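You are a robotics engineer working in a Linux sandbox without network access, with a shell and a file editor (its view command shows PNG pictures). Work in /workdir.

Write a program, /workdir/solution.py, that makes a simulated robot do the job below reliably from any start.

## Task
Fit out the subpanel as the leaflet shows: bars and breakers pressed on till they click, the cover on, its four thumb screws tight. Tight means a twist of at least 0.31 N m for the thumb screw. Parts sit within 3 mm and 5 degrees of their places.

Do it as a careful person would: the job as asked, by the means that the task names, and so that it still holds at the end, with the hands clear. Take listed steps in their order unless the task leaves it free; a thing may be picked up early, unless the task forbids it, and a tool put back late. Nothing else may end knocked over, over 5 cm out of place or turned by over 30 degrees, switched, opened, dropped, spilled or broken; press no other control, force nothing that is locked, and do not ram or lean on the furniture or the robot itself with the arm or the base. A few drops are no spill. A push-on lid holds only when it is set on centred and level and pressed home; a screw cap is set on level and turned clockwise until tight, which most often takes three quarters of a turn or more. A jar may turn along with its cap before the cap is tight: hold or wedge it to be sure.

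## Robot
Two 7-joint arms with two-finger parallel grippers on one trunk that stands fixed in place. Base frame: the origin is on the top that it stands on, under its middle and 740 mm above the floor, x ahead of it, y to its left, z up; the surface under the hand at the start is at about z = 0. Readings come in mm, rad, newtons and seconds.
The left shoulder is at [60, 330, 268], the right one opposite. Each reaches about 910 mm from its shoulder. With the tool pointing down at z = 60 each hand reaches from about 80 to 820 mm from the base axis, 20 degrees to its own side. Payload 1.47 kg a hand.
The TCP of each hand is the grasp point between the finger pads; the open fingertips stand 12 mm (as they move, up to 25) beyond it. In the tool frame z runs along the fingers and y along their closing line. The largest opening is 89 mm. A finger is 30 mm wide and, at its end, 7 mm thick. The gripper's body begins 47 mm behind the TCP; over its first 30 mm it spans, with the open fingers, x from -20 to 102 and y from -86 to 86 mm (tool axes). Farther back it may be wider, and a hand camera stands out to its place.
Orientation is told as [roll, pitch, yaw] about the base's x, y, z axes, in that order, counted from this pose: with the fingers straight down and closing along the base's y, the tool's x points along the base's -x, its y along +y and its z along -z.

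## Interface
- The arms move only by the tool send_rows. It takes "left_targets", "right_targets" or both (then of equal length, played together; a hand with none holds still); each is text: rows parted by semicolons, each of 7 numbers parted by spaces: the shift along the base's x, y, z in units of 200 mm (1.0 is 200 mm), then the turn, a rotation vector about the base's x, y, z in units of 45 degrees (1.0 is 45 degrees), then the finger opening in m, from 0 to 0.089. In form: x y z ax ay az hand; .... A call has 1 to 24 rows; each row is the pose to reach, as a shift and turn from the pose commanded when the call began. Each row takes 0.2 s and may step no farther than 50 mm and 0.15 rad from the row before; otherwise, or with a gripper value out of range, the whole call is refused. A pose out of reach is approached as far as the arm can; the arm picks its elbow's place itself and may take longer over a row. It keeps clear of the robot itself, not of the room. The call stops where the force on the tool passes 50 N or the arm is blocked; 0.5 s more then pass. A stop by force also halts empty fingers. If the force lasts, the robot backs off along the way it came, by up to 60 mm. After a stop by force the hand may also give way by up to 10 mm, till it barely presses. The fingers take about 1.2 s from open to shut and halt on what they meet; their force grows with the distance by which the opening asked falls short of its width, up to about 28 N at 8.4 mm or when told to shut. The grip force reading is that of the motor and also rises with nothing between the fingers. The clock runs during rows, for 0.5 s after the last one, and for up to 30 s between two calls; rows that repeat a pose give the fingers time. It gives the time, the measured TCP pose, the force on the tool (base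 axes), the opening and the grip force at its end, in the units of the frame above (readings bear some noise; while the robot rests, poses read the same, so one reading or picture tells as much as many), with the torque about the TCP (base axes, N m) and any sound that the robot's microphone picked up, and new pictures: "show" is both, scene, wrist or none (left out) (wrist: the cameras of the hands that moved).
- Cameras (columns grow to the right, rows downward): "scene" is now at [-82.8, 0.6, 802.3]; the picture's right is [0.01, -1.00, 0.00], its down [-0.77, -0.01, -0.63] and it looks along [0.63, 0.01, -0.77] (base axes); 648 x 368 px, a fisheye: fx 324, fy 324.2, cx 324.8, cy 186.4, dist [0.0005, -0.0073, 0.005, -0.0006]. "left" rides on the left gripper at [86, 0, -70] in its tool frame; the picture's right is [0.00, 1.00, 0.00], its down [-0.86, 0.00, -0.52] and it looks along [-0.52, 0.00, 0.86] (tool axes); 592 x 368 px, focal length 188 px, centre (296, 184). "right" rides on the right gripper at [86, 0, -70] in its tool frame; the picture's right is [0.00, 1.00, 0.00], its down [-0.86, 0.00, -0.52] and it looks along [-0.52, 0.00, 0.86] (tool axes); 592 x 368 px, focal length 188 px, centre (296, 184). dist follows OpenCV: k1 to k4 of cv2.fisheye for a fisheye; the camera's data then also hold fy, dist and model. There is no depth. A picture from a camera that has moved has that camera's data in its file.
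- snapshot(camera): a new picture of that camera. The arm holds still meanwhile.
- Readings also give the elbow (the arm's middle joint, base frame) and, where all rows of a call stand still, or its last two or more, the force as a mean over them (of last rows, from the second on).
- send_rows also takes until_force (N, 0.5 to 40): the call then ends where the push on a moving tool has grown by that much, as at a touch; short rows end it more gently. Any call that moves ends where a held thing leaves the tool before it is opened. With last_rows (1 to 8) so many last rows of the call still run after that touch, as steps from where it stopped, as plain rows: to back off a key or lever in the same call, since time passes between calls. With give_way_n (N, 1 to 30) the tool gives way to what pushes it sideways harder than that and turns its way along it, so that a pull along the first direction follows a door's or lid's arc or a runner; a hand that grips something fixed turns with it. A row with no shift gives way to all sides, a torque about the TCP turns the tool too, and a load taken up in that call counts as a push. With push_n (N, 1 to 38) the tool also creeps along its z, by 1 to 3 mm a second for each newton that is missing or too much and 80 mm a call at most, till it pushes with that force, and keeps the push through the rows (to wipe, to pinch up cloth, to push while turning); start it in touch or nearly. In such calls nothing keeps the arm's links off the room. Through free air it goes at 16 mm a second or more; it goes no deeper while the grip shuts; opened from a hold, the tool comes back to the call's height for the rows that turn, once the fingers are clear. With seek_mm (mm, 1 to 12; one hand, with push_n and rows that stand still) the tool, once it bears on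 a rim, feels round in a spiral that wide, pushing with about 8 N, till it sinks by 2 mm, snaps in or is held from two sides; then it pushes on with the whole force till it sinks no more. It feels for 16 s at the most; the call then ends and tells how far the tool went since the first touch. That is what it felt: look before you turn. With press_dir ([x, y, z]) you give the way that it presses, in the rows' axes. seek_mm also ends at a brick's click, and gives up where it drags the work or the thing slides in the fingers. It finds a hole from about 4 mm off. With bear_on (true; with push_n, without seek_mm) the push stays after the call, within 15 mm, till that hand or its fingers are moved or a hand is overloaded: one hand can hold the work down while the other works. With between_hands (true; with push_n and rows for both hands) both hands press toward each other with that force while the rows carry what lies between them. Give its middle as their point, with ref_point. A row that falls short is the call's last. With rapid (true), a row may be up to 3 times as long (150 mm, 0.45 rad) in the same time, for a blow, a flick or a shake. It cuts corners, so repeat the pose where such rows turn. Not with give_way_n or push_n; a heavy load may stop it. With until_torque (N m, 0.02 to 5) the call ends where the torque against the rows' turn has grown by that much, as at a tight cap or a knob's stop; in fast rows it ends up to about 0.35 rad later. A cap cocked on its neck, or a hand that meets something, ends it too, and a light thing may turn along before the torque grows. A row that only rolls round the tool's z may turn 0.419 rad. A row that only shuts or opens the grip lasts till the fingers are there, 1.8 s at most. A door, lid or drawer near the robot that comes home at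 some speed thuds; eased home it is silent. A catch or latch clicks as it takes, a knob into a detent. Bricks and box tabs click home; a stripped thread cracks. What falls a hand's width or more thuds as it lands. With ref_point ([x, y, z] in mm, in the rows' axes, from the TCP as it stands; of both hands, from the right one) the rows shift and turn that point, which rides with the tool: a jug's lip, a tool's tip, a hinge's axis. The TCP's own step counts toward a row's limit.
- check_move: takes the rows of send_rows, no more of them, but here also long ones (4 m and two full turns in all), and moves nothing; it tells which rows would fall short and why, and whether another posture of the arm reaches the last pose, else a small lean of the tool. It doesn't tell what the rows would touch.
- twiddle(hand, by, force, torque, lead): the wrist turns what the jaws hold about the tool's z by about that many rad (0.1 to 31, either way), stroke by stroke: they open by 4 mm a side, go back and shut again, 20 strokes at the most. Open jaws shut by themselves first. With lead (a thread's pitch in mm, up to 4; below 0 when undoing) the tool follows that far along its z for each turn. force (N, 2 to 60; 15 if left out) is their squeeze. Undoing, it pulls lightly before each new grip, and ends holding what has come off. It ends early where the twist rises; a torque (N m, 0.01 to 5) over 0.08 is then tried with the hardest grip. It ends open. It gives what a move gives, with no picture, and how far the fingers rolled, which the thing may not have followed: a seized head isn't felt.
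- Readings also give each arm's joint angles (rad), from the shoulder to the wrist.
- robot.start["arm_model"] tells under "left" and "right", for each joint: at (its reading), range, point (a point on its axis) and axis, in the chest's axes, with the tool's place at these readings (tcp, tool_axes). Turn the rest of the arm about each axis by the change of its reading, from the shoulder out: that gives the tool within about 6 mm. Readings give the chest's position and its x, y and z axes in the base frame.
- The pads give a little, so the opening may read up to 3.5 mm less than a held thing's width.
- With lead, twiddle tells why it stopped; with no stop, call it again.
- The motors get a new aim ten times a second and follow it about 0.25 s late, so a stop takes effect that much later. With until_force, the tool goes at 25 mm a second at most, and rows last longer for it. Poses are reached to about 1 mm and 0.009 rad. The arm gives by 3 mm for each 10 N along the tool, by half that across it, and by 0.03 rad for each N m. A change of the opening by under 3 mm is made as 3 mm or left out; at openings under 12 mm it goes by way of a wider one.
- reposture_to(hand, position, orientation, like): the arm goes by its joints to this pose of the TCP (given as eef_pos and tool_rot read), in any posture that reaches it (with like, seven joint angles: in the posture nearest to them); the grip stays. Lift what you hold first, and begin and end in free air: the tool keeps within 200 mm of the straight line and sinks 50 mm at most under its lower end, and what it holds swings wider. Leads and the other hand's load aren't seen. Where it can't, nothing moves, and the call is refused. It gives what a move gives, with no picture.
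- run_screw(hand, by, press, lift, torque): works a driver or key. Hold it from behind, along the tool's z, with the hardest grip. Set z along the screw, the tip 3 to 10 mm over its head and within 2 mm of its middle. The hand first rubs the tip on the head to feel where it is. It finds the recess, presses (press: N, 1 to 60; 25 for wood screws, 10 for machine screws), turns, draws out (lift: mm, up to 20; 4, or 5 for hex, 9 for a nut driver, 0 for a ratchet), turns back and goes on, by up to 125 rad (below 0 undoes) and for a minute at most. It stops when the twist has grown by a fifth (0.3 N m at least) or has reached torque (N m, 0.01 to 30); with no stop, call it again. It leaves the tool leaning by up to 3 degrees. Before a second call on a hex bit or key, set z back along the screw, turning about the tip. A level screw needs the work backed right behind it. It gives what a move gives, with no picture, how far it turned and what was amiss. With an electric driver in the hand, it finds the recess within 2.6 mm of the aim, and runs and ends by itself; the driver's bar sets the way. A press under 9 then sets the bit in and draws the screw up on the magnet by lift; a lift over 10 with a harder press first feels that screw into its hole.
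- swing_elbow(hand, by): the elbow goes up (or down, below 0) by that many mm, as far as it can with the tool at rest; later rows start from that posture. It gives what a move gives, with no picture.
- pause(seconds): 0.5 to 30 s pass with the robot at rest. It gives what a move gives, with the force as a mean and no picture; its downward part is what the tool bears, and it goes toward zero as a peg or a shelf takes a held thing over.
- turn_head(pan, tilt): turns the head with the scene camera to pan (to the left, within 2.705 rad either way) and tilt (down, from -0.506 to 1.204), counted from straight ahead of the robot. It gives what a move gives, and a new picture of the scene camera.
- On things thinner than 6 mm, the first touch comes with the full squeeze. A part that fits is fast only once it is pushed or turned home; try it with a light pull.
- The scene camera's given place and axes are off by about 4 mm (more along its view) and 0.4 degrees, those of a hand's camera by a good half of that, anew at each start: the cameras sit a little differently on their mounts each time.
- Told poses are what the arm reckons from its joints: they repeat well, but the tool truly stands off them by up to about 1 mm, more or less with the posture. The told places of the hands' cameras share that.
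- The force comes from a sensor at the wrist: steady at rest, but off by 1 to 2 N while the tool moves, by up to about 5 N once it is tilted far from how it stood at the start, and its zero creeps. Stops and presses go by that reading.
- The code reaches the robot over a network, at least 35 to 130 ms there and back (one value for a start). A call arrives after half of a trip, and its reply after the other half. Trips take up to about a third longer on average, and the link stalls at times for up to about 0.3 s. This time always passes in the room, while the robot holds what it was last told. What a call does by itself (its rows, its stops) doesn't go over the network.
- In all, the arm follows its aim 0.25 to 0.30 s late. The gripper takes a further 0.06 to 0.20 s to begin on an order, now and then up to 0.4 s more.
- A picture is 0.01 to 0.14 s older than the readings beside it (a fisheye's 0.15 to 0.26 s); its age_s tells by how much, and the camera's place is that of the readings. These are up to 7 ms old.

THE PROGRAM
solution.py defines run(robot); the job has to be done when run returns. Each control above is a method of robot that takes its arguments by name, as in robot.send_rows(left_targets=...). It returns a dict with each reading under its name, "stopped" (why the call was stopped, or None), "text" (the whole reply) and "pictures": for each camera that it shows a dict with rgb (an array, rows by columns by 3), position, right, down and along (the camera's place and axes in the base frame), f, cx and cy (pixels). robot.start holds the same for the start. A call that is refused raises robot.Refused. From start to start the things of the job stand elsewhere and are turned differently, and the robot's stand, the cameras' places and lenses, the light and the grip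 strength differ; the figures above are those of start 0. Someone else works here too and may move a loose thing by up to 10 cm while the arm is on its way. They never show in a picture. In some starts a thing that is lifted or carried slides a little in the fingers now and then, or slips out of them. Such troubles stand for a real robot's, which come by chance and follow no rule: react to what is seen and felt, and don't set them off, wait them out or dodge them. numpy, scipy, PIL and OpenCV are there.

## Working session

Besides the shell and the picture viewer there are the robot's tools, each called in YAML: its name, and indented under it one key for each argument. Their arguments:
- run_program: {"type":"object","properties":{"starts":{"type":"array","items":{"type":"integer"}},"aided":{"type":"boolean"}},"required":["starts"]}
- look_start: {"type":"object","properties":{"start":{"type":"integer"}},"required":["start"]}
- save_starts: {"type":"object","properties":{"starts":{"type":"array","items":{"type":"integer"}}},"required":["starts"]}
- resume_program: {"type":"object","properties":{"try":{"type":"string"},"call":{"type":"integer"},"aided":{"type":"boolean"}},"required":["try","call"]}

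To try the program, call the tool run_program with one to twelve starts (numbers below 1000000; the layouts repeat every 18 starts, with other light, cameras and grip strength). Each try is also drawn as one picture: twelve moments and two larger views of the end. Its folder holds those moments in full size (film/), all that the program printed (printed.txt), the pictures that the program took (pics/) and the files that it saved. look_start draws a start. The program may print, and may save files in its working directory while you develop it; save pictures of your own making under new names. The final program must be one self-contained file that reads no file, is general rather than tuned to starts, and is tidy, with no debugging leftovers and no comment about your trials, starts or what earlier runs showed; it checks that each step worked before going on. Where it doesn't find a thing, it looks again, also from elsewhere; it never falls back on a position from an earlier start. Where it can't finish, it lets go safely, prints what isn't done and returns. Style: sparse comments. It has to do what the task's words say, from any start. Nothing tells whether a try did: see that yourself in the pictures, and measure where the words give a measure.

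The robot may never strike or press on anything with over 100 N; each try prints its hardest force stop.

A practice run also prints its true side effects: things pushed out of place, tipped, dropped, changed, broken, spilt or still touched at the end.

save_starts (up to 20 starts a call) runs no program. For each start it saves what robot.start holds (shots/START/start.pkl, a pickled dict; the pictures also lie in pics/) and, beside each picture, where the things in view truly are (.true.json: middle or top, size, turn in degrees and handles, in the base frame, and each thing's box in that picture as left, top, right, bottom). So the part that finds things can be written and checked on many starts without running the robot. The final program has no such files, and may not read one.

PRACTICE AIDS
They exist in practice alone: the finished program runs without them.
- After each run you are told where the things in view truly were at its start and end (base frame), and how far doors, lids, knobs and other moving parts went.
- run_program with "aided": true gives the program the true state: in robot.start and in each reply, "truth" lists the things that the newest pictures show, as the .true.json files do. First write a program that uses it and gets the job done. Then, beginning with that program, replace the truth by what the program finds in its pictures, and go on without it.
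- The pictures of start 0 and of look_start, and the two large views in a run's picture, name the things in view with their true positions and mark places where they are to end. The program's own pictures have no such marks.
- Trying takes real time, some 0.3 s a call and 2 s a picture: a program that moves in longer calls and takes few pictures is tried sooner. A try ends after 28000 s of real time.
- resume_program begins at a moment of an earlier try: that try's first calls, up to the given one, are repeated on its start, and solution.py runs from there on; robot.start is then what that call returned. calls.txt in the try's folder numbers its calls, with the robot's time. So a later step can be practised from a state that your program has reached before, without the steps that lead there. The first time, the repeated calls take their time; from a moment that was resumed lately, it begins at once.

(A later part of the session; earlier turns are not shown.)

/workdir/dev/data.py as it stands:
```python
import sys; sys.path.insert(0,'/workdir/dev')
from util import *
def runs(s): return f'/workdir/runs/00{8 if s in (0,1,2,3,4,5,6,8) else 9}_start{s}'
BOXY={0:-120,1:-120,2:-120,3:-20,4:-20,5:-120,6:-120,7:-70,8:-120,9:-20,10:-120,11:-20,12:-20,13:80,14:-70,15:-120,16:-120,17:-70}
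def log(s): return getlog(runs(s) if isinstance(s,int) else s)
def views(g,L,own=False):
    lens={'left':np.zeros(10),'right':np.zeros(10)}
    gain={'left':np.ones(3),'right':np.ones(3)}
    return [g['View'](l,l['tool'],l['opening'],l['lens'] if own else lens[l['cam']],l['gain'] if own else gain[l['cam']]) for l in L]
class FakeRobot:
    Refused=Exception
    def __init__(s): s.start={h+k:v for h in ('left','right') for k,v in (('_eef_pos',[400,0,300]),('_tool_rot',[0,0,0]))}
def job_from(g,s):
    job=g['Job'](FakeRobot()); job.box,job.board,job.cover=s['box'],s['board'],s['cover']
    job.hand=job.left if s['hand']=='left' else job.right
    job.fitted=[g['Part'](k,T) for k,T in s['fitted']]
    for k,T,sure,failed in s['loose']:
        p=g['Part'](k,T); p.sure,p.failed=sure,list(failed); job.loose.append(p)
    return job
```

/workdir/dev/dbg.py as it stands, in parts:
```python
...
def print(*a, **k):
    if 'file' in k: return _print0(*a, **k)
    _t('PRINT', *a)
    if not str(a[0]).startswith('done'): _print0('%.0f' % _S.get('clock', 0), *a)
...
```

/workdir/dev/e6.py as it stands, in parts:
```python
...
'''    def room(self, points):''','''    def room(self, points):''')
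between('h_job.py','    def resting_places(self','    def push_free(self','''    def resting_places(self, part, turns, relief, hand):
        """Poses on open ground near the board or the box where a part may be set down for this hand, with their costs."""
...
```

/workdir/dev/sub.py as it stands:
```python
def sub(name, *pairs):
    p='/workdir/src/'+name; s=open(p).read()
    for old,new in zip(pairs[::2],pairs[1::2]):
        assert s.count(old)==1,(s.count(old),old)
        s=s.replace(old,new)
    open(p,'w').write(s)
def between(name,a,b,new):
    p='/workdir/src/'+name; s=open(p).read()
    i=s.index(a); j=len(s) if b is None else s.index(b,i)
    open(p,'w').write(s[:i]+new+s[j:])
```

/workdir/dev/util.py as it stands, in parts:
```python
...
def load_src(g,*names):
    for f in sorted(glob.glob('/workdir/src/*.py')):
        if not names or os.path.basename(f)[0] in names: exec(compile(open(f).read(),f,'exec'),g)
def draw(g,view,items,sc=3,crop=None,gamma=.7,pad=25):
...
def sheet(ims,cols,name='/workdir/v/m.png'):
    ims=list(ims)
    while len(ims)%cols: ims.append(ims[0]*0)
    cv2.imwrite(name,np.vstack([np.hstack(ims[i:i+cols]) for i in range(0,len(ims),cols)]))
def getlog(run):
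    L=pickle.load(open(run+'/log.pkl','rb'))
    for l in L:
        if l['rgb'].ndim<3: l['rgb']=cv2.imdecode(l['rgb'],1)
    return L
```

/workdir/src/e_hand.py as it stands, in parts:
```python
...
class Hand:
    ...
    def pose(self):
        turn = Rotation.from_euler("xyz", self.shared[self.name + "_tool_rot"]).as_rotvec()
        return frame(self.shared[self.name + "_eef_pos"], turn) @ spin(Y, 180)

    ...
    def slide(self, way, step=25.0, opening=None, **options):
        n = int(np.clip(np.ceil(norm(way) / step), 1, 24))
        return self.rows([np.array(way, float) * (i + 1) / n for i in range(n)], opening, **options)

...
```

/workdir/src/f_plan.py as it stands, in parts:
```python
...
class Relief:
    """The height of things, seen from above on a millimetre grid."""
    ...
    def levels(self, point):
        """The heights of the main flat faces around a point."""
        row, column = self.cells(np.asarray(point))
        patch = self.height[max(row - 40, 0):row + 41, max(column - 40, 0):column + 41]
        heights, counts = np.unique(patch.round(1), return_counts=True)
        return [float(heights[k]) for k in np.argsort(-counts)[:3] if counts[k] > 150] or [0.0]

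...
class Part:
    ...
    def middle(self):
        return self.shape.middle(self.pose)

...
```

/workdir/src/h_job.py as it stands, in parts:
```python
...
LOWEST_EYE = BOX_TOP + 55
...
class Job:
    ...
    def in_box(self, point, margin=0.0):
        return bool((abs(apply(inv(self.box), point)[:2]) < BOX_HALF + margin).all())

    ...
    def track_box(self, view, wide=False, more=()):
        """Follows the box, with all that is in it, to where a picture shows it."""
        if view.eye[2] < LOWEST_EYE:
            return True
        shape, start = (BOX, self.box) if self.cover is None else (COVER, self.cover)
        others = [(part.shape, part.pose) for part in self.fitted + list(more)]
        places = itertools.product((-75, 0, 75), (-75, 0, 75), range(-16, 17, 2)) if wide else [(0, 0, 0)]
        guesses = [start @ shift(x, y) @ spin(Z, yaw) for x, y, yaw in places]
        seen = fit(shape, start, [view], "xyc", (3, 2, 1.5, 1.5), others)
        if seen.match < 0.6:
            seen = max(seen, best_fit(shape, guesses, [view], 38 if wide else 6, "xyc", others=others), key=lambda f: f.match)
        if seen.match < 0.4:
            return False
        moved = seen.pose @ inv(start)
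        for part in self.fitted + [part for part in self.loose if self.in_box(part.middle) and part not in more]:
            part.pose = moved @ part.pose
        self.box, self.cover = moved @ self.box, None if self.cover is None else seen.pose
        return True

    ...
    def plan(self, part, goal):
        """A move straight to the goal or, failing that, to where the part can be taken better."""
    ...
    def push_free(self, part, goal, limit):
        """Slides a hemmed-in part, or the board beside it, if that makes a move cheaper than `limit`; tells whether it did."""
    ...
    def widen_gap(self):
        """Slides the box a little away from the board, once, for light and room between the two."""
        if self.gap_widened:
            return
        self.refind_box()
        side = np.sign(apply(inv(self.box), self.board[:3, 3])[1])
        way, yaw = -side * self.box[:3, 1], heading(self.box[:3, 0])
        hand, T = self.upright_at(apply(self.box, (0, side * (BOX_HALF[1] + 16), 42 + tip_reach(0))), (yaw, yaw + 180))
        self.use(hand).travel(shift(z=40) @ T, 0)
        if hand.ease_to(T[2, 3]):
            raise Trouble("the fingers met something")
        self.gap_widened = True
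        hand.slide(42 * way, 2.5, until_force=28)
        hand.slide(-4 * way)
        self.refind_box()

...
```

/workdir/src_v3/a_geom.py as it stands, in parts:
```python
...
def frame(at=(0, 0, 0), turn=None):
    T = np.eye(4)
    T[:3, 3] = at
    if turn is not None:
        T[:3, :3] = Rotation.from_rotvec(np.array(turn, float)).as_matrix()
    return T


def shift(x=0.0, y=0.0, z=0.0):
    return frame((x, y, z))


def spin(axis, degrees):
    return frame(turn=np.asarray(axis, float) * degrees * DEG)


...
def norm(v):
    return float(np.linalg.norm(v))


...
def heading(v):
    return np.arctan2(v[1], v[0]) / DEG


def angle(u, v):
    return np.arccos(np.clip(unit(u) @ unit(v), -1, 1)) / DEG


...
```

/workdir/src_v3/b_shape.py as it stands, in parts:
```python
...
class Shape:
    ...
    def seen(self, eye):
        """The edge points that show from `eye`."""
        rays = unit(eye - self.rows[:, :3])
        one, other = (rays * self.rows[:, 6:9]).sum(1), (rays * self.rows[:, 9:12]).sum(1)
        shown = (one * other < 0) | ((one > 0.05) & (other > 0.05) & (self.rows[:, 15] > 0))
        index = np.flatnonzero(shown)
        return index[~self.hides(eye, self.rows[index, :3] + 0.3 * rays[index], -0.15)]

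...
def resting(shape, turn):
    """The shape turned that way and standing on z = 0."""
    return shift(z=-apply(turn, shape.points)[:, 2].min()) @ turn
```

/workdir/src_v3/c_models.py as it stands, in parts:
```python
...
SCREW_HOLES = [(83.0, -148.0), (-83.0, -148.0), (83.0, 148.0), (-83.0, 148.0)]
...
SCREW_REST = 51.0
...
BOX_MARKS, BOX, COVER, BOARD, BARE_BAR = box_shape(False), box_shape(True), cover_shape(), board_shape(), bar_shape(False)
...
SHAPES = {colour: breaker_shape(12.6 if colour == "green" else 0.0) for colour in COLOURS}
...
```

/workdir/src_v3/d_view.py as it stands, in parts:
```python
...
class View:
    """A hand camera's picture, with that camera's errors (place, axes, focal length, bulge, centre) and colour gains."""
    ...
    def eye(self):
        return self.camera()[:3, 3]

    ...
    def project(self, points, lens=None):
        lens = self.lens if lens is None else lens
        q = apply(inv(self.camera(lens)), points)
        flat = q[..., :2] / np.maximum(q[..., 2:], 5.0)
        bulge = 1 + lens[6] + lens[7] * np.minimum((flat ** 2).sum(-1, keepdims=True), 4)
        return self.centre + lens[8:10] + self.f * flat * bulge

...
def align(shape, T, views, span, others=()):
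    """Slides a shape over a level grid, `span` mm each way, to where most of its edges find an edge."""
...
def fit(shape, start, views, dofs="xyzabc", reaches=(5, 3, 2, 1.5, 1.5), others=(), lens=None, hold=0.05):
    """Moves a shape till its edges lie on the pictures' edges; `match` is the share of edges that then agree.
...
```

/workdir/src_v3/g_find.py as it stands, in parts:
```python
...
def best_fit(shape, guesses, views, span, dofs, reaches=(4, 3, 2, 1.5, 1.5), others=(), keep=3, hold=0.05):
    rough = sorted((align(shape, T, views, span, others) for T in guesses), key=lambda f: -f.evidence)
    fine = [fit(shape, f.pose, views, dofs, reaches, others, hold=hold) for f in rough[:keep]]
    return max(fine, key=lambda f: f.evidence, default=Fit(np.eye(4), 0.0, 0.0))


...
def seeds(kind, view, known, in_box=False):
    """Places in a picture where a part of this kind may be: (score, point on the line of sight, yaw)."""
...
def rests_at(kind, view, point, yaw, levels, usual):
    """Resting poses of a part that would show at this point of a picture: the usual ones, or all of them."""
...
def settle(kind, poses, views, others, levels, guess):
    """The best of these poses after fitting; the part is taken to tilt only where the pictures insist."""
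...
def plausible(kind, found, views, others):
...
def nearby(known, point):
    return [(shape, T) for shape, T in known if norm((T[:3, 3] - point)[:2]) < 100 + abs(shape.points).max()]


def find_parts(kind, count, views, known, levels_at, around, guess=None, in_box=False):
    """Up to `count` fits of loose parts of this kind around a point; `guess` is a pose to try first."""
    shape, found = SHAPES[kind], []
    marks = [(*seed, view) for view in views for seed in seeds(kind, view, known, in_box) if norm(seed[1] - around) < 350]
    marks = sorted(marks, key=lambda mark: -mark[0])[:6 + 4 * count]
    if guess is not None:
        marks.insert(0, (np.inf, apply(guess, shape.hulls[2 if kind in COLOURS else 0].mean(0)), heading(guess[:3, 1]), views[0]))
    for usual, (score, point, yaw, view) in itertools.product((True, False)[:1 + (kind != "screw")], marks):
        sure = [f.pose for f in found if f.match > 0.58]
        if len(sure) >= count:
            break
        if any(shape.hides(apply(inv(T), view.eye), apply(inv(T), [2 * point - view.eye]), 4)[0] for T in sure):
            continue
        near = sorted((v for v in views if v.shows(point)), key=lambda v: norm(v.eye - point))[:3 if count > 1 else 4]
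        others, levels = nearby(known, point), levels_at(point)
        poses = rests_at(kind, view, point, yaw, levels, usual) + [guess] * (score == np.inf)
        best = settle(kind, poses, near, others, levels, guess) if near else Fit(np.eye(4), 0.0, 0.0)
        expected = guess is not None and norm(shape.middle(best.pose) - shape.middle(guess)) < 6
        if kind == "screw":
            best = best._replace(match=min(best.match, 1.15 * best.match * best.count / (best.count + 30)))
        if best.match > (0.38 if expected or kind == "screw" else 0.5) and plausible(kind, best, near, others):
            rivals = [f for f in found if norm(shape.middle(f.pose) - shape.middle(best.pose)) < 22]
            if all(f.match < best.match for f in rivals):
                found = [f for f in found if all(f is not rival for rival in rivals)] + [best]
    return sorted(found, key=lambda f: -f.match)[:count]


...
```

```bash
cd /workdir && python3 - <<'E'
import sys; sys.path.insert(0,'dev')
from sub import *
sub('h_job.py','        if seen.match < 0.6:\n            seen = max(seen, best_fit(shape, guesses','        if wide or seen.match < 0.6:\n            seen = max(seen, best_fit(shape, guesses',
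'hand.slide(42 * way, 2.5, until_force=28)\n        hand.slide(-4 * way)','hand.slide(50 * way, 2.5, until_force=38)\n        hand.slide(-10 * way)')
E
cat > dev/q5.py <<'E'
import sys,time; sys.path.insert(0,'/workdir/dev')
from data import *
load_src(globals())
L=getlog('runs/037_start170'); S=pickle.load(open('runs/035_start170/states.pkl','rb'))
job=job_from(globals(),[s for s in S if s.get('call')==685][0]); job.loose=[]
V=lambda i:View(L[i],L[i]['tool'],L[i]['opening'],L[i]['lens'],L[i]['gain'])
t=time.time(); print(job.track_box(V(1),True),job.box[:3,3],time.time()-t)
known=job.known(); views=[V(i) for i in range(2,6)]
P=np.array([513,63,9.]); levels=Relief(known).levels
print([ (round(s,2),p.round()) for v in views for s,p,_ in seeds('screw',v,known,True)][:12])
sh=SHAPES['screw']; others=nearby(known,P); R=[]
for vs in (views[:2],views):
    print([(sh.middle(f.pose).round(1),round(angle(f.pose[:3,2],Z)),round(f.match,2)) for f in find_parts('screw',1,vs,known,levels,P,None,True)])
for yaw in range(0,360,30):
    T=resting(sh,spin(Z,yaw)@spin(Y,55)); T=frame((P-sh.middle(T))*[1,1,0])@T
    R.append(best_fit(sh,[T],views,6,'xyzc',others=others))
b=max(R,key=lambda f:f.match); print(sh.middle(b.pose),heading(b.pose[:3,2]),b.match)
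part=Part('screw',b.pose); job.loose=[part]; m=job.plan(part,job.box@shift(*SCREW_HOLES[3],SCREW_REST)); print(m and m.cost)
sheet([draw(globals(),v,it,4,(90,80,*v.project(P)),1) for it in ([],[(sh,b.pose)]) for v in views],4)
E
python3 dev/q5.py
```

```text
True [ 500.08 -119.76   -0.  ] 0.7368865013122559
[(0.84, array([ 391., -154.,   22.])), (0.83, array([573., -34.,  22.])), (0.76, array([ 549., -154.,   22.])), (0.76, array([521.,  58.,  22.])), (0.66, array([477.,  12.,  22.])), (0.66, array([517.,  14.,  22.])), (0.64, array([441.,  14.,  22.])), (0.57, array([539.,  16.,  22.])), (0.81, array([598., -64.,  22.])), (0.73, array([516.,  64.,  22.])), (0.7, array([594., -36.,  22.])), (0.63, array([584.,  18.,  22.]))]
[(array([583.7,  -3.8,  61. ]), 0, np.float64(0.6))]
[(array([583.6,  -3.7,  61. ]), 0, 0.65)]
[513.45  62.07   7.67] -59.98223416179438 0.4043213206220205
None
```

View /workdir/v/m.png

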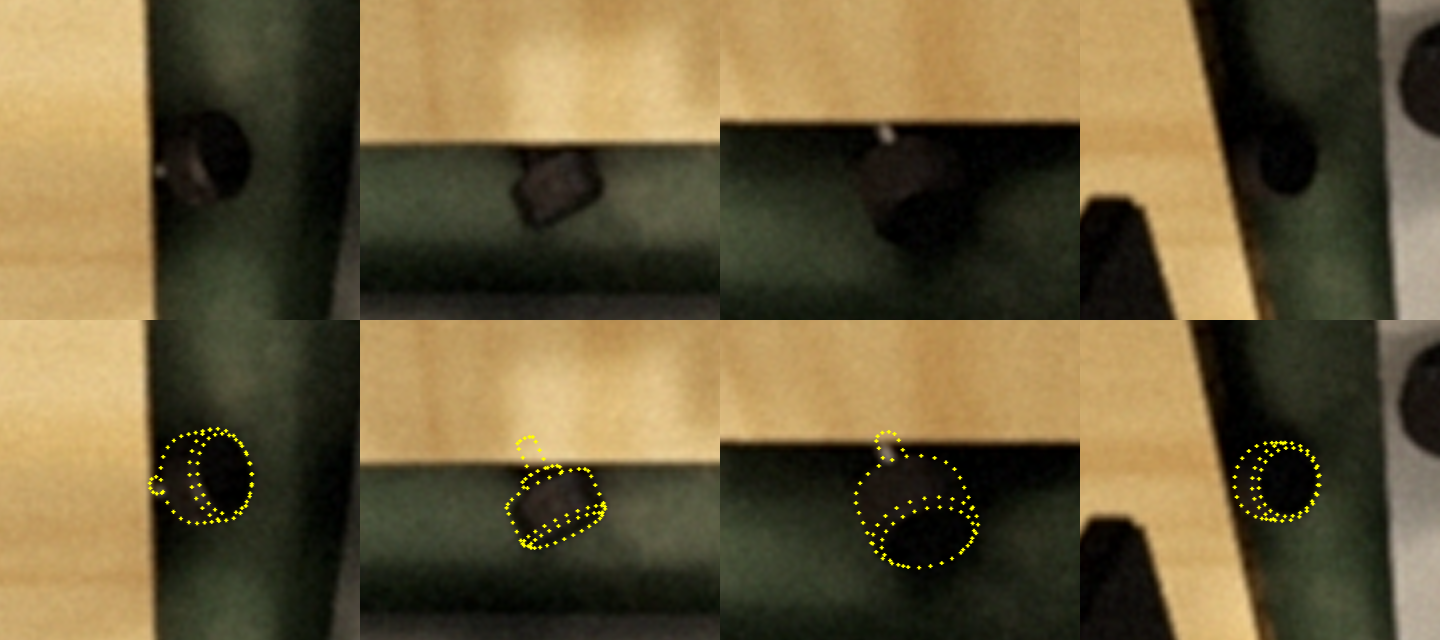

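```bash
cd /workdir && cat > dev/q6.py <<'E'
import sys,time; sys.path.insert(0,'/workdir/dev')
from data import *
load_src(globals())
L=getlog('runs/037_start170'); S=pickle.load(open('runs/035_start170/states.pkl','rb'))
job=job_from(globals(),[s for s in S if s.get('call')==685][0]); job.loose=[]
V=lambda i:View(L[i],L[i]['tool'],L[i]['opening'],L[i]['lens'],L[i]['gain'])
v=V(1); others=[(p.shape,p.pose) for p in job.fitted]
for dy in (0,-7,-15,-30): 
    f=fit(COVER,shift(1,dy)@job.cover,[v],'xyc',(3,2,1.5,1.5),others); print(dy,f.pose[:2,3],'%.2f %.0f'%(f.match,f.evidence))
G=[job.cover@shift(x,y)@spin(Z,yaw) for x,y,yaw in itertools.product((-75,0,75),(-75,0,75),range(-16,17,2))]
R=sorted((align(COVER,T,[v],38,others) for T in G),key=lambda f:-f.evidence)
for f in R[:6]: print(f.pose[:2,3],heading(f.pose[:3,0]),'%.2f %.0f'%(f.match,f.evidence))
sheet([draw(globals(),v,[(COVER,job.cover)],2)],1)
E
python3 dev/q6.py
```

```text
0 [ 500.11 -119.73] 0.66 57
-7 [ 500.06 -128.64] 0.57 43
-15 [ 500.04 -135.45] 0.49 25
-30 [ 499.95 -149.65] 0.61 61
[ 498.63 -150.4 ] 179.75022185963635 0.52 82
[ 423.63 -150.07] 179.75022185963635 0.29 44
[ 498.63 -150.4 ] 177.75022185963635 0.31 35
[ 498.3 -157. ] 179.75022185963635 0.26 32
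[498.96 -83.  ] 179.75022185963635 0.25 30
[ 498.63 -150.4 ] -178.24977814036367 0.28 30
```

```bash
cd /workdir && python3 - <<'E'
import sys; sys.path.insert(0,'dev')
from sub import *
between('h_job.py','    def track_box(','        if seen.match < 0.4:','''    def track_box(self, view, wide=False, more=()):
        """Follows the box, with all that is in it, to where a picture shows it."""
        def contents(T):
            return [(part.shape, T @ inv(start) @ part.pose) for part in self.fitted] + [(part.shape, part.pose) for part in more]

        if view.eye[2] < LOWEST_EYE:
            return True
        shape, start = (BOX, self.box) if self.cover is None else (COVER, self.cover)
        seen = fit(shape, start, [view], "xyc", (3, 2, 1.5, 1.5), contents(start))
        if wide or seen.match < 0.6:
            places = itertools.product((-75, 0, 75), (-75, 0, 75), range(-16, 17, 2)) if wide else [(0, 0, 0)]
            guesses = [start @ shift(x, y) @ spin(Z, yaw) for x, y, yaw in places]
            T = best_fit(shape, guesses, [view], 38 if wide else 6, "xyc", others=contents(start)).pose
            seen = max(seen, fit(shape, T, [view], "xyc", (2, 1.5, 1.5), contents(T)), key=lambda f: f.match)
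''')
E
cat >> dev/q5.py <<'E'
class Stop(Exception): pass
def fake(self,T,opening=None):
    f=sys._getframe(1).f_locals; print('   push',self.name,T[:3,3].round(),'lean %.0f'%angle(T[:3,2],-Z),'way',f['way'].round(),'board' if f['part'] not in f['parts'] else 'part','limit %.0f'%f['limit']); raise Stop
Hand.travel=fake; Job.use=lambda s,h:h
goal=job.box@shift(*SCREW_HOLES[3],SCREW_REST)
for x,yaw,tilt in ((513.5,-55,55),(450,0,55),(560,180,55),(500,0,180),(420,100,55),(480,-90,55),(480,45,55),(530,-135,55)):
    T=resting(sh,spin(Z,yaw)@spin(Y,tilt)); T=frame((np.array([x,62 if tilt<90 else 59,0])-sh.middle(T))*[1,1,0])@T
    part=Part('screw',T); job.loose=[part]; t=time.time()
    m=job.plan(part,goal); print(x,yaw,tilt,'plan',m and round(m.cost))
    try: print('   pushed',job.push_free(part,goal,m.cost if m else np.inf))
    except Stop: pass
E
python3 dev/q5.py
```

```text
True [ 499.95 -149.58   -0.  ] 0.7370650768280029
[(0.84, array([ 391., -154.,   22.])), (0.76, array([ 549., -154.,   22.])), (0.76, array([521.,  58.,  22.])), (0.66, array([477.,  12.,  22.])), (0.66, array([517.,  14.,  22.])), (0.64, array([441.,  14.,  22.])), (0.57, array([539.,  16.,  22.])), (0.55, array([419.,  12.,  22.])), (0.73, array([516.,  64.,  22.])), (0.72, array([598., -28.,  22.])), (0.63, array([584.,  18.,  22.])), (0.63, array([416.,  14.,  22.]))]
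[(array([513.3,  62.5,   9.9]), 56, np.float64(0.43))]
[]
[513.42  62.15   7.8 ] -59.249509418601235 0.41473686824044725
69.5336535813397
513.5 -55 55 plan 77
   push left [477.  53.  70.] lean 0 way [-0. 20.  0.] board limit 60
450 0 55 plan None
   push left [501.  53.  70.] lean 0 way [-0. 20.  0.] board limit 68
560 180 55 plan None
   push left [522.  64.  77.] lean 11 way [120.  -0.   0.] part limit 61
500 0 180 plan 195
   push left [533.  59.  77.] lean 0 way [-50.   0.   0.] part limit 172
420 100 55 plan 242
   pushed False
480 -90 55 plan 28
   pushed False
480 45 55 plan None
   pushed False
530 -135 55 plan None
   push left [477.  53.  70.] lean 0 way [-0. 20.  0.] board limit 71
```

```bash
cd /workdir && cat > dev/q7.py <<'E'
exec(open('/workdir/dev/q5.py').read().split("print([ (round")[0])
sh=SHAPES['screw']; others=nearby(known,P)
for v in views:
  for s,p,yaw in seeds('screw',v,known,True):
    if norm(p-P)<25:
        poses=rests_at('screw',v,p,yaw,levels(p),True)
        R=sorted((align(sh,T,views,9,others) for T in poses),key=lambda f:-f.evidence)
        print(p,levels(p),len(poses))
        for f in R[:5]:
            g=fit(sh,f.pose,views,'xyzc',(4,3,2,1.5,1.5),others,hold=(.05,.05,6,.05))
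            print('   ',sh.middle(f.pose).round(),'t%.0f y%.0f ev %.0f'%(angle(f.pose[:3,2],Z),heading(f.pose[:3,2]),f.evidence),'->',sh.middle(g.pose).round(),'y%.0f m %.2f ev %.0f n %.0f'%(heading(g.pose[:3,2]),g.match,g.evidence,g.count))
        b=settle('screw',poses,views,others,levels(p),None); print(sh.middle(b.pose),b.match,plausible('screw',b,views,others))
E
python3 dev/q7.py
```

```text
True [ 499.95 -149.58   -0.  ] 0.7990155220031738
[521.29  58.09  22.  ] [0.0, 17.700000762939453] 37
    [513.  62.  10.] t56 y-45 ev 12 -> [514.  62.  10.] y-57 m 0.38 ev -6 n 276
    [509.  60.  13.] t90 y90 ev 8 -> [509.  60.  13.] y89 m 0.26 ev -38 n 269
    [517.  52.  10.] t56 y90 ev -1 -> [517.  52.  10.] y91 m 0.27 ev -38 n 292
    [522.  54.  10.] t56 y135 ev -2 -> [522.  53.  10.] y138 m 0.23 ev -52 n 299
    [517.  62.  10.] t56 y-90 ev -3 -> [516.  63.  10.] y-79 m 0.30 ev -27 n 274
[513.93  62.41   9.85] 0.3796089845526251 True
[516.02  63.59  22.  ] [0.0, 17.700000762939453] 37
    [513.  61.  10.] t56 y-45 ev 12 -> [514.  62.  10.] y-56 m 0.38 ev -6 n 275
    [508.  59.  13.] t90 y90 ev 9 -> [509.  60.  13.] y89 m 0.26 ev -38 n 268
    [517.  51.  10.] t56 y90 ev 0 -> [517.  51.  10.] y91 m 0.27 ev -38 n 293
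    [517.  63.  10.] t56 y-90 ev -3 -> [516.  63.  10.] y-79 m 0.30 ev -27 n 273
    [515.  60.  30.] t90 y90 ev -3 -> [516.  60.  30.] y90 m 0.20 ev -63 n 312
[513.87  62.4    9.84] 0.37655017941661617 True
[521.61  61.79  22.  ] [0.0, 17.700000762939453] 37
    [513.  61.  10.] t56 y-45 ev 13 -> [514.  62.  10.] y-57 m 0.38 ev -6 n 275
    [511.  60.  13.] t90 y90 ev 13 -> [509.  60.  13.] y89 m 0.26 ev -38 n 266
    [517.  62.  10.] t56 y-90 ev -1 -> [516.  63.  10.] y-79 m 0.30 ev -27 n 274
    [517.  52.  10.] t56 y90 ev -1 -> [517.  52.  10.] y90 m 0.27 ev -38 n 292
    [511.  56.  10.] t56 y0 ev -4 -> [511.  58.  10.] y-0 m 0.24 ev -44 n 272
[513.92  62.4    9.85] 0.37812576685517924 True
[526.97  54.37  22.  ] [0.0, 17.700000762939453, 57.900001525878906] 56
    [514.  61.  10.] t56 y-45 ev 16 -> [514.  62.  10.] y-57 m 0.38 ev -7 n 276
    [512.  59.  13.] t90 y90 ev 6 -> [512.  60.  13.] y90 m 0.25 ev -40 n 267
    [518.  51.  10.] t56 y90 ev 2 -> [517.  52.  10.] y91 m 0.27 ev -38 n 292
    [522.  53.  10.] t56 y135 ev -0 -> [522.  53.  10.] y139 m 0.23 ev -50 n 301
    [518.  61.  10.] t56 y-90 ev -4 -> [516.  63.  10.] y-81 m 0.29 ev -31 n 273
[513.92  62.41   9.85] 0.37546717098984506 True
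```

```bash
cd /workdir && cat > dev/q8.py <<'E'
import sys,time; sys.path.insert(0,'/workdir/dev')
from data import *
from multiprocessing import Pool
g=globals()
for f in sorted(glob.glob('/workdir/src/*.py')): exec(compile(open(f).read().replace('0.38 if expected or kind == "screw"','0.2 if expected or kind == "screw"'),f,'exec'),g)
L=getlog('runs/035_start170'); S=[s for s in pickle.load(open('runs/035_start170/states.pkl','rb')) if s['what']=='inspect' and s['call']>=685]
V=lambda i:View(L[i],L[i]['tool'],L[i]['opening'],L[i]['lens'],L[i]['gain'])
def one(s):
    job=job_from(g,s); known=job.known(); views=[V(i) for i in range(s['look'],s['look']+4)]
    r=find_parts('screw',1,views,known,Relief(known).levels,s['point'],None,job.in_box(s['point'],40))
    return [(round(float(f.match),2),tuple(SHAPES['screw'].middle(f.pose).round().astype(int).tolist())) for f in r]
with Pool(2) as p: R=sum(p.map(one,S[:44]),[])
print(len(R),sorted(R,reverse=True)[:24])
E
time python3 dev/q8.py
```

```text
29 [(0.42, (525, 32, 11)), (0.34, (515, 59, 10)), (0.33, (515, 63, 10)), (0.33, (515, 63, 10)), (0.33, (409, -157, 13)), (0.33, (403, -131, 13)), (0.32, (515, 63, 10)), (0.32, (515, 63, 10)), (0.31, (516, 61, 13)), (0.31, (515, 63, 10)), (0.31, (408, -59, 11)), (0.31, (367, -261, 14)), (0.3, (515, 63, 10)), (0.29, (589, -227, 13)), (0.28, (584, -34, 10)), (0.28, (538, 32, 13)), (0.28, (515, 63, 10)), (0.28, (515, 63, 10)), (0.27, (539, -97, 89)), (0.27, (518, 74, 13)), (0.27, (515, 64, 10)), (0.26, (536, 48, 30)), (0.26, (529, 67, 10)), (0.26, (505, 69, 13))]
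real	1m17.683s
user	2m14.475s
sys	0m1.074s
```

```bash
cd /workdir && for r in 035_start170 036_start170; do awk '$1>1660' runs/$r/trace.txt | grep -c "found screw 2"; awk '$1>1660' runs/$r/trace.txt | grep "found screw [24] \[(" | cut -c1-120; done; grep -h -A8 "found [a-z]* 2 \[(" runs/03[035]_*/trace.txt | grep -B8 "found [a-z]* 4 \[\]" | grep "found [a-z]* 2" | cut -c1-120
```

```text
70
2197 #941   found screw 2 [('0.38', '[574.7  41.5  12.6] tilt 90 yaw 91.0')] cpu 1
2206 #945   found screw 4 [('0.42', '[526.6  18.1  13. ] tilt 98 yaw -86.0')] cpu 2
2571 #1120   found screw 2 [('0.42', '[586.9  38.1  20.2] tilt 59 yaw 91.5')] cpu 1
2954 #1307   found screw 2 [('0.40', '[586.5  39.2  19.8] tilt 56 yaw 91.3')] cpu 1
71
1996 #159   found screw 2 [('0.39', '[ 631.4 -294.1    0. ] tilt 0 yaw 0.1')] cpu 2
2342 #321   found screw 2 [('0.42', '[ 415.  -263.7   12.4] tilt 86 yaw -89.6')] cpu 2
 152 #73   found silver 2 [('0.57', '[755.2 708.3  45.8] tilt 90 yaw 4.3')] cpu 3
 472 #199   found silver 2 [('0.57', '[ 349.4 -461.5   25.2] tilt 162 yaw 130.8')] cpu 1
 534 #227   found silver 2 [('0.55', '[ 431.  -550.9   24.7] tilt 167 yaw 130.6')] cpu 2
 672 #289   found silver 2 [('0.57', '[433.1 740.9  46. ] tilt 87 yaw -91.1')] cpu 2
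 692 #299   found silver 2 [('0.57', '[761.8 707.   45.8] tilt 90 yaw -90.1')] cpu 2
 778 #337   found silver 2 [('0.60', '[ 443.6 -109.9   14.5] tilt 97 yaw 120.2')] cpu 1
 876 #378   found silver 2 [('0.58', '[551.2 -16.1  15.6] tilt 96 yaw 179.5')] cpu 1
1020 #435   found silver 2 [('0.57', '[ 362.4 -467.8   16.3] tilt 80 yaw -40.4')] cpu 2
1096 #471   found silver 2 [] cpu 2
1165 #501   found silver 2 [('0.53', '[437.5 724.9  45.8] tilt 90 yaw -88.7')] cpu 2
1272 #549   found silver 2 [('0.54', '[ 444.9 -126.2   15.7] tilt 97 yaw 112.1')] cpu 2
1499 #635   found silver 2 [('0.57', '[ 339.6 -459.6   21.5] tilt 167 yaw 126.5')] cpu 2
1653 #703   found silver 2 [('0.57', '[629.1 735.7  45.8] tilt 90 yaw 86.5')] cpu 2
1694 #721   found silver 2 [('0.57', '[762.2 709.3  45.8] tilt 90 yaw -84.6')] cpu 2
1766 #749   found silver 2 [('0.57', '[665.2 867.3  43.6] tilt 88 yaw 91.2')] cpu 2
1807 #767   found silver 2 [('0.58', '[446.5 -91.3  17.2] tilt 96 yaw -108.8')] cpu 1
2544 #1043   found silver 2 [('0.57', '[ 409.1 -521.3   22.2] tilt 176 yaw 126.1')] cpu 2
2739 #1124   found silver 2 [('0.57', '[677.3 878.6  40.7] tilt 91 yaw -87.1')] cpu 2
3036 #1237   found silver 2 [('0.52', '[550.6 -49.7  12.5] tilt 89 yaw 4.4')] cpu 3
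3075 #1255   found silver 2 [('0.52', '[ 445.7 -116.1   13.7] tilt 88 yaw 62.8')] cpu 2
3440 #1411   found silver 2 [('0.52', '[359.3 739.5  45.8] tilt 90 yaw 100.0')] cpu 2
3458 #1421   found silver 2 [('0.57', '[750.2 703.6  45.8] tilt 90 yaw 89.4')] cpu 2
3519 #1448   found silver 2 [] cpu 2
3616 #1493   found silver 2 [('0.57', '[574.4 735.9  45.8] tilt 90 yaw 93.8')] cpu 2
3641 #1501   found silver 2 [('0.53', '[448.5 726.   45.8] tilt 94 yaw 89.7')] cpu 2
3663 #1511   found silver 2 [('0.57', '[750.  711.5  45.8] tilt 90 yaw 94.7')] cpu 2
4264 #1753   found silver 2 [('0.57', '[653.4 895.6  45.8] tilt 90 yaw -91.7')] cpu 2
4308 #1771   found silver 2 [('0.53', '[ 449.  -120.2   18.3] tilt 90 yaw -25.3')] cpu 3
4652 #1903   found silver 2 [('0.57', '[ 424.  -563.8   31.8] tilt 165 yaw 133.8')] cpu 2
4740 #1943   found silver 2 [('0.57', '[639.5 753.6  42.5] tilt 91 yaw -89.7')] cpu 2
4778 #1961   found silver 2 [('0.57', '[763.  706.5  45.8] tilt 90 yaw -85.0')] cpu 2
4858 #1992   found silver 2 [('0.57', '[663.8 877.7  40.9] tilt 88 yaw 91.8')] cpu 2
5167 #2114   found silver 2 [('0.57', '[ 426.2 -565.7   29.4] tilt 177 yaw 121.6')] cpu 2
2571 #1120   found screw 2 [('0.42', '[586.9  38.1  20.2] tilt 59 yaw 91.5')] cpu 1
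2954 #1307   found screw 2 [('0.40', '[586.5  39.2  19.8] tilt 56 yaw 91.3')] cpu 1
```

```bash
cd /workdir && cat dev/build.sh && dev/build.sh && wc -l solution.py src/*.py && python3 -c "import ast;ast.parse(open('solution.py').read())" && ls runs | tail -20
```

```text
#!/bin/bash
# build.sh [extra dev files]
cd /workdir; cat src/*.py "$@" > solution.py; python3 -m py_compile solution.py
  2147 solution.py
   122 src/a_geom.py
   115 src/b_shape.py
   143 src/c_models.py
   205 src/d_view.py
   242 src/e_hand.py
   210 src/f_plan.py
   438 src/g_find.py
   672 src/h_job.py
  4294 total
033_start156
033_start157
033_start159
033_start160
033_start161
034_start156
035_start161
035_start162
035_start164
035_start169
035_start170
035_start172
035_start173
035_start174
035_start175
035_start176
035_start177
035_start178
036_start170
037_start170
```

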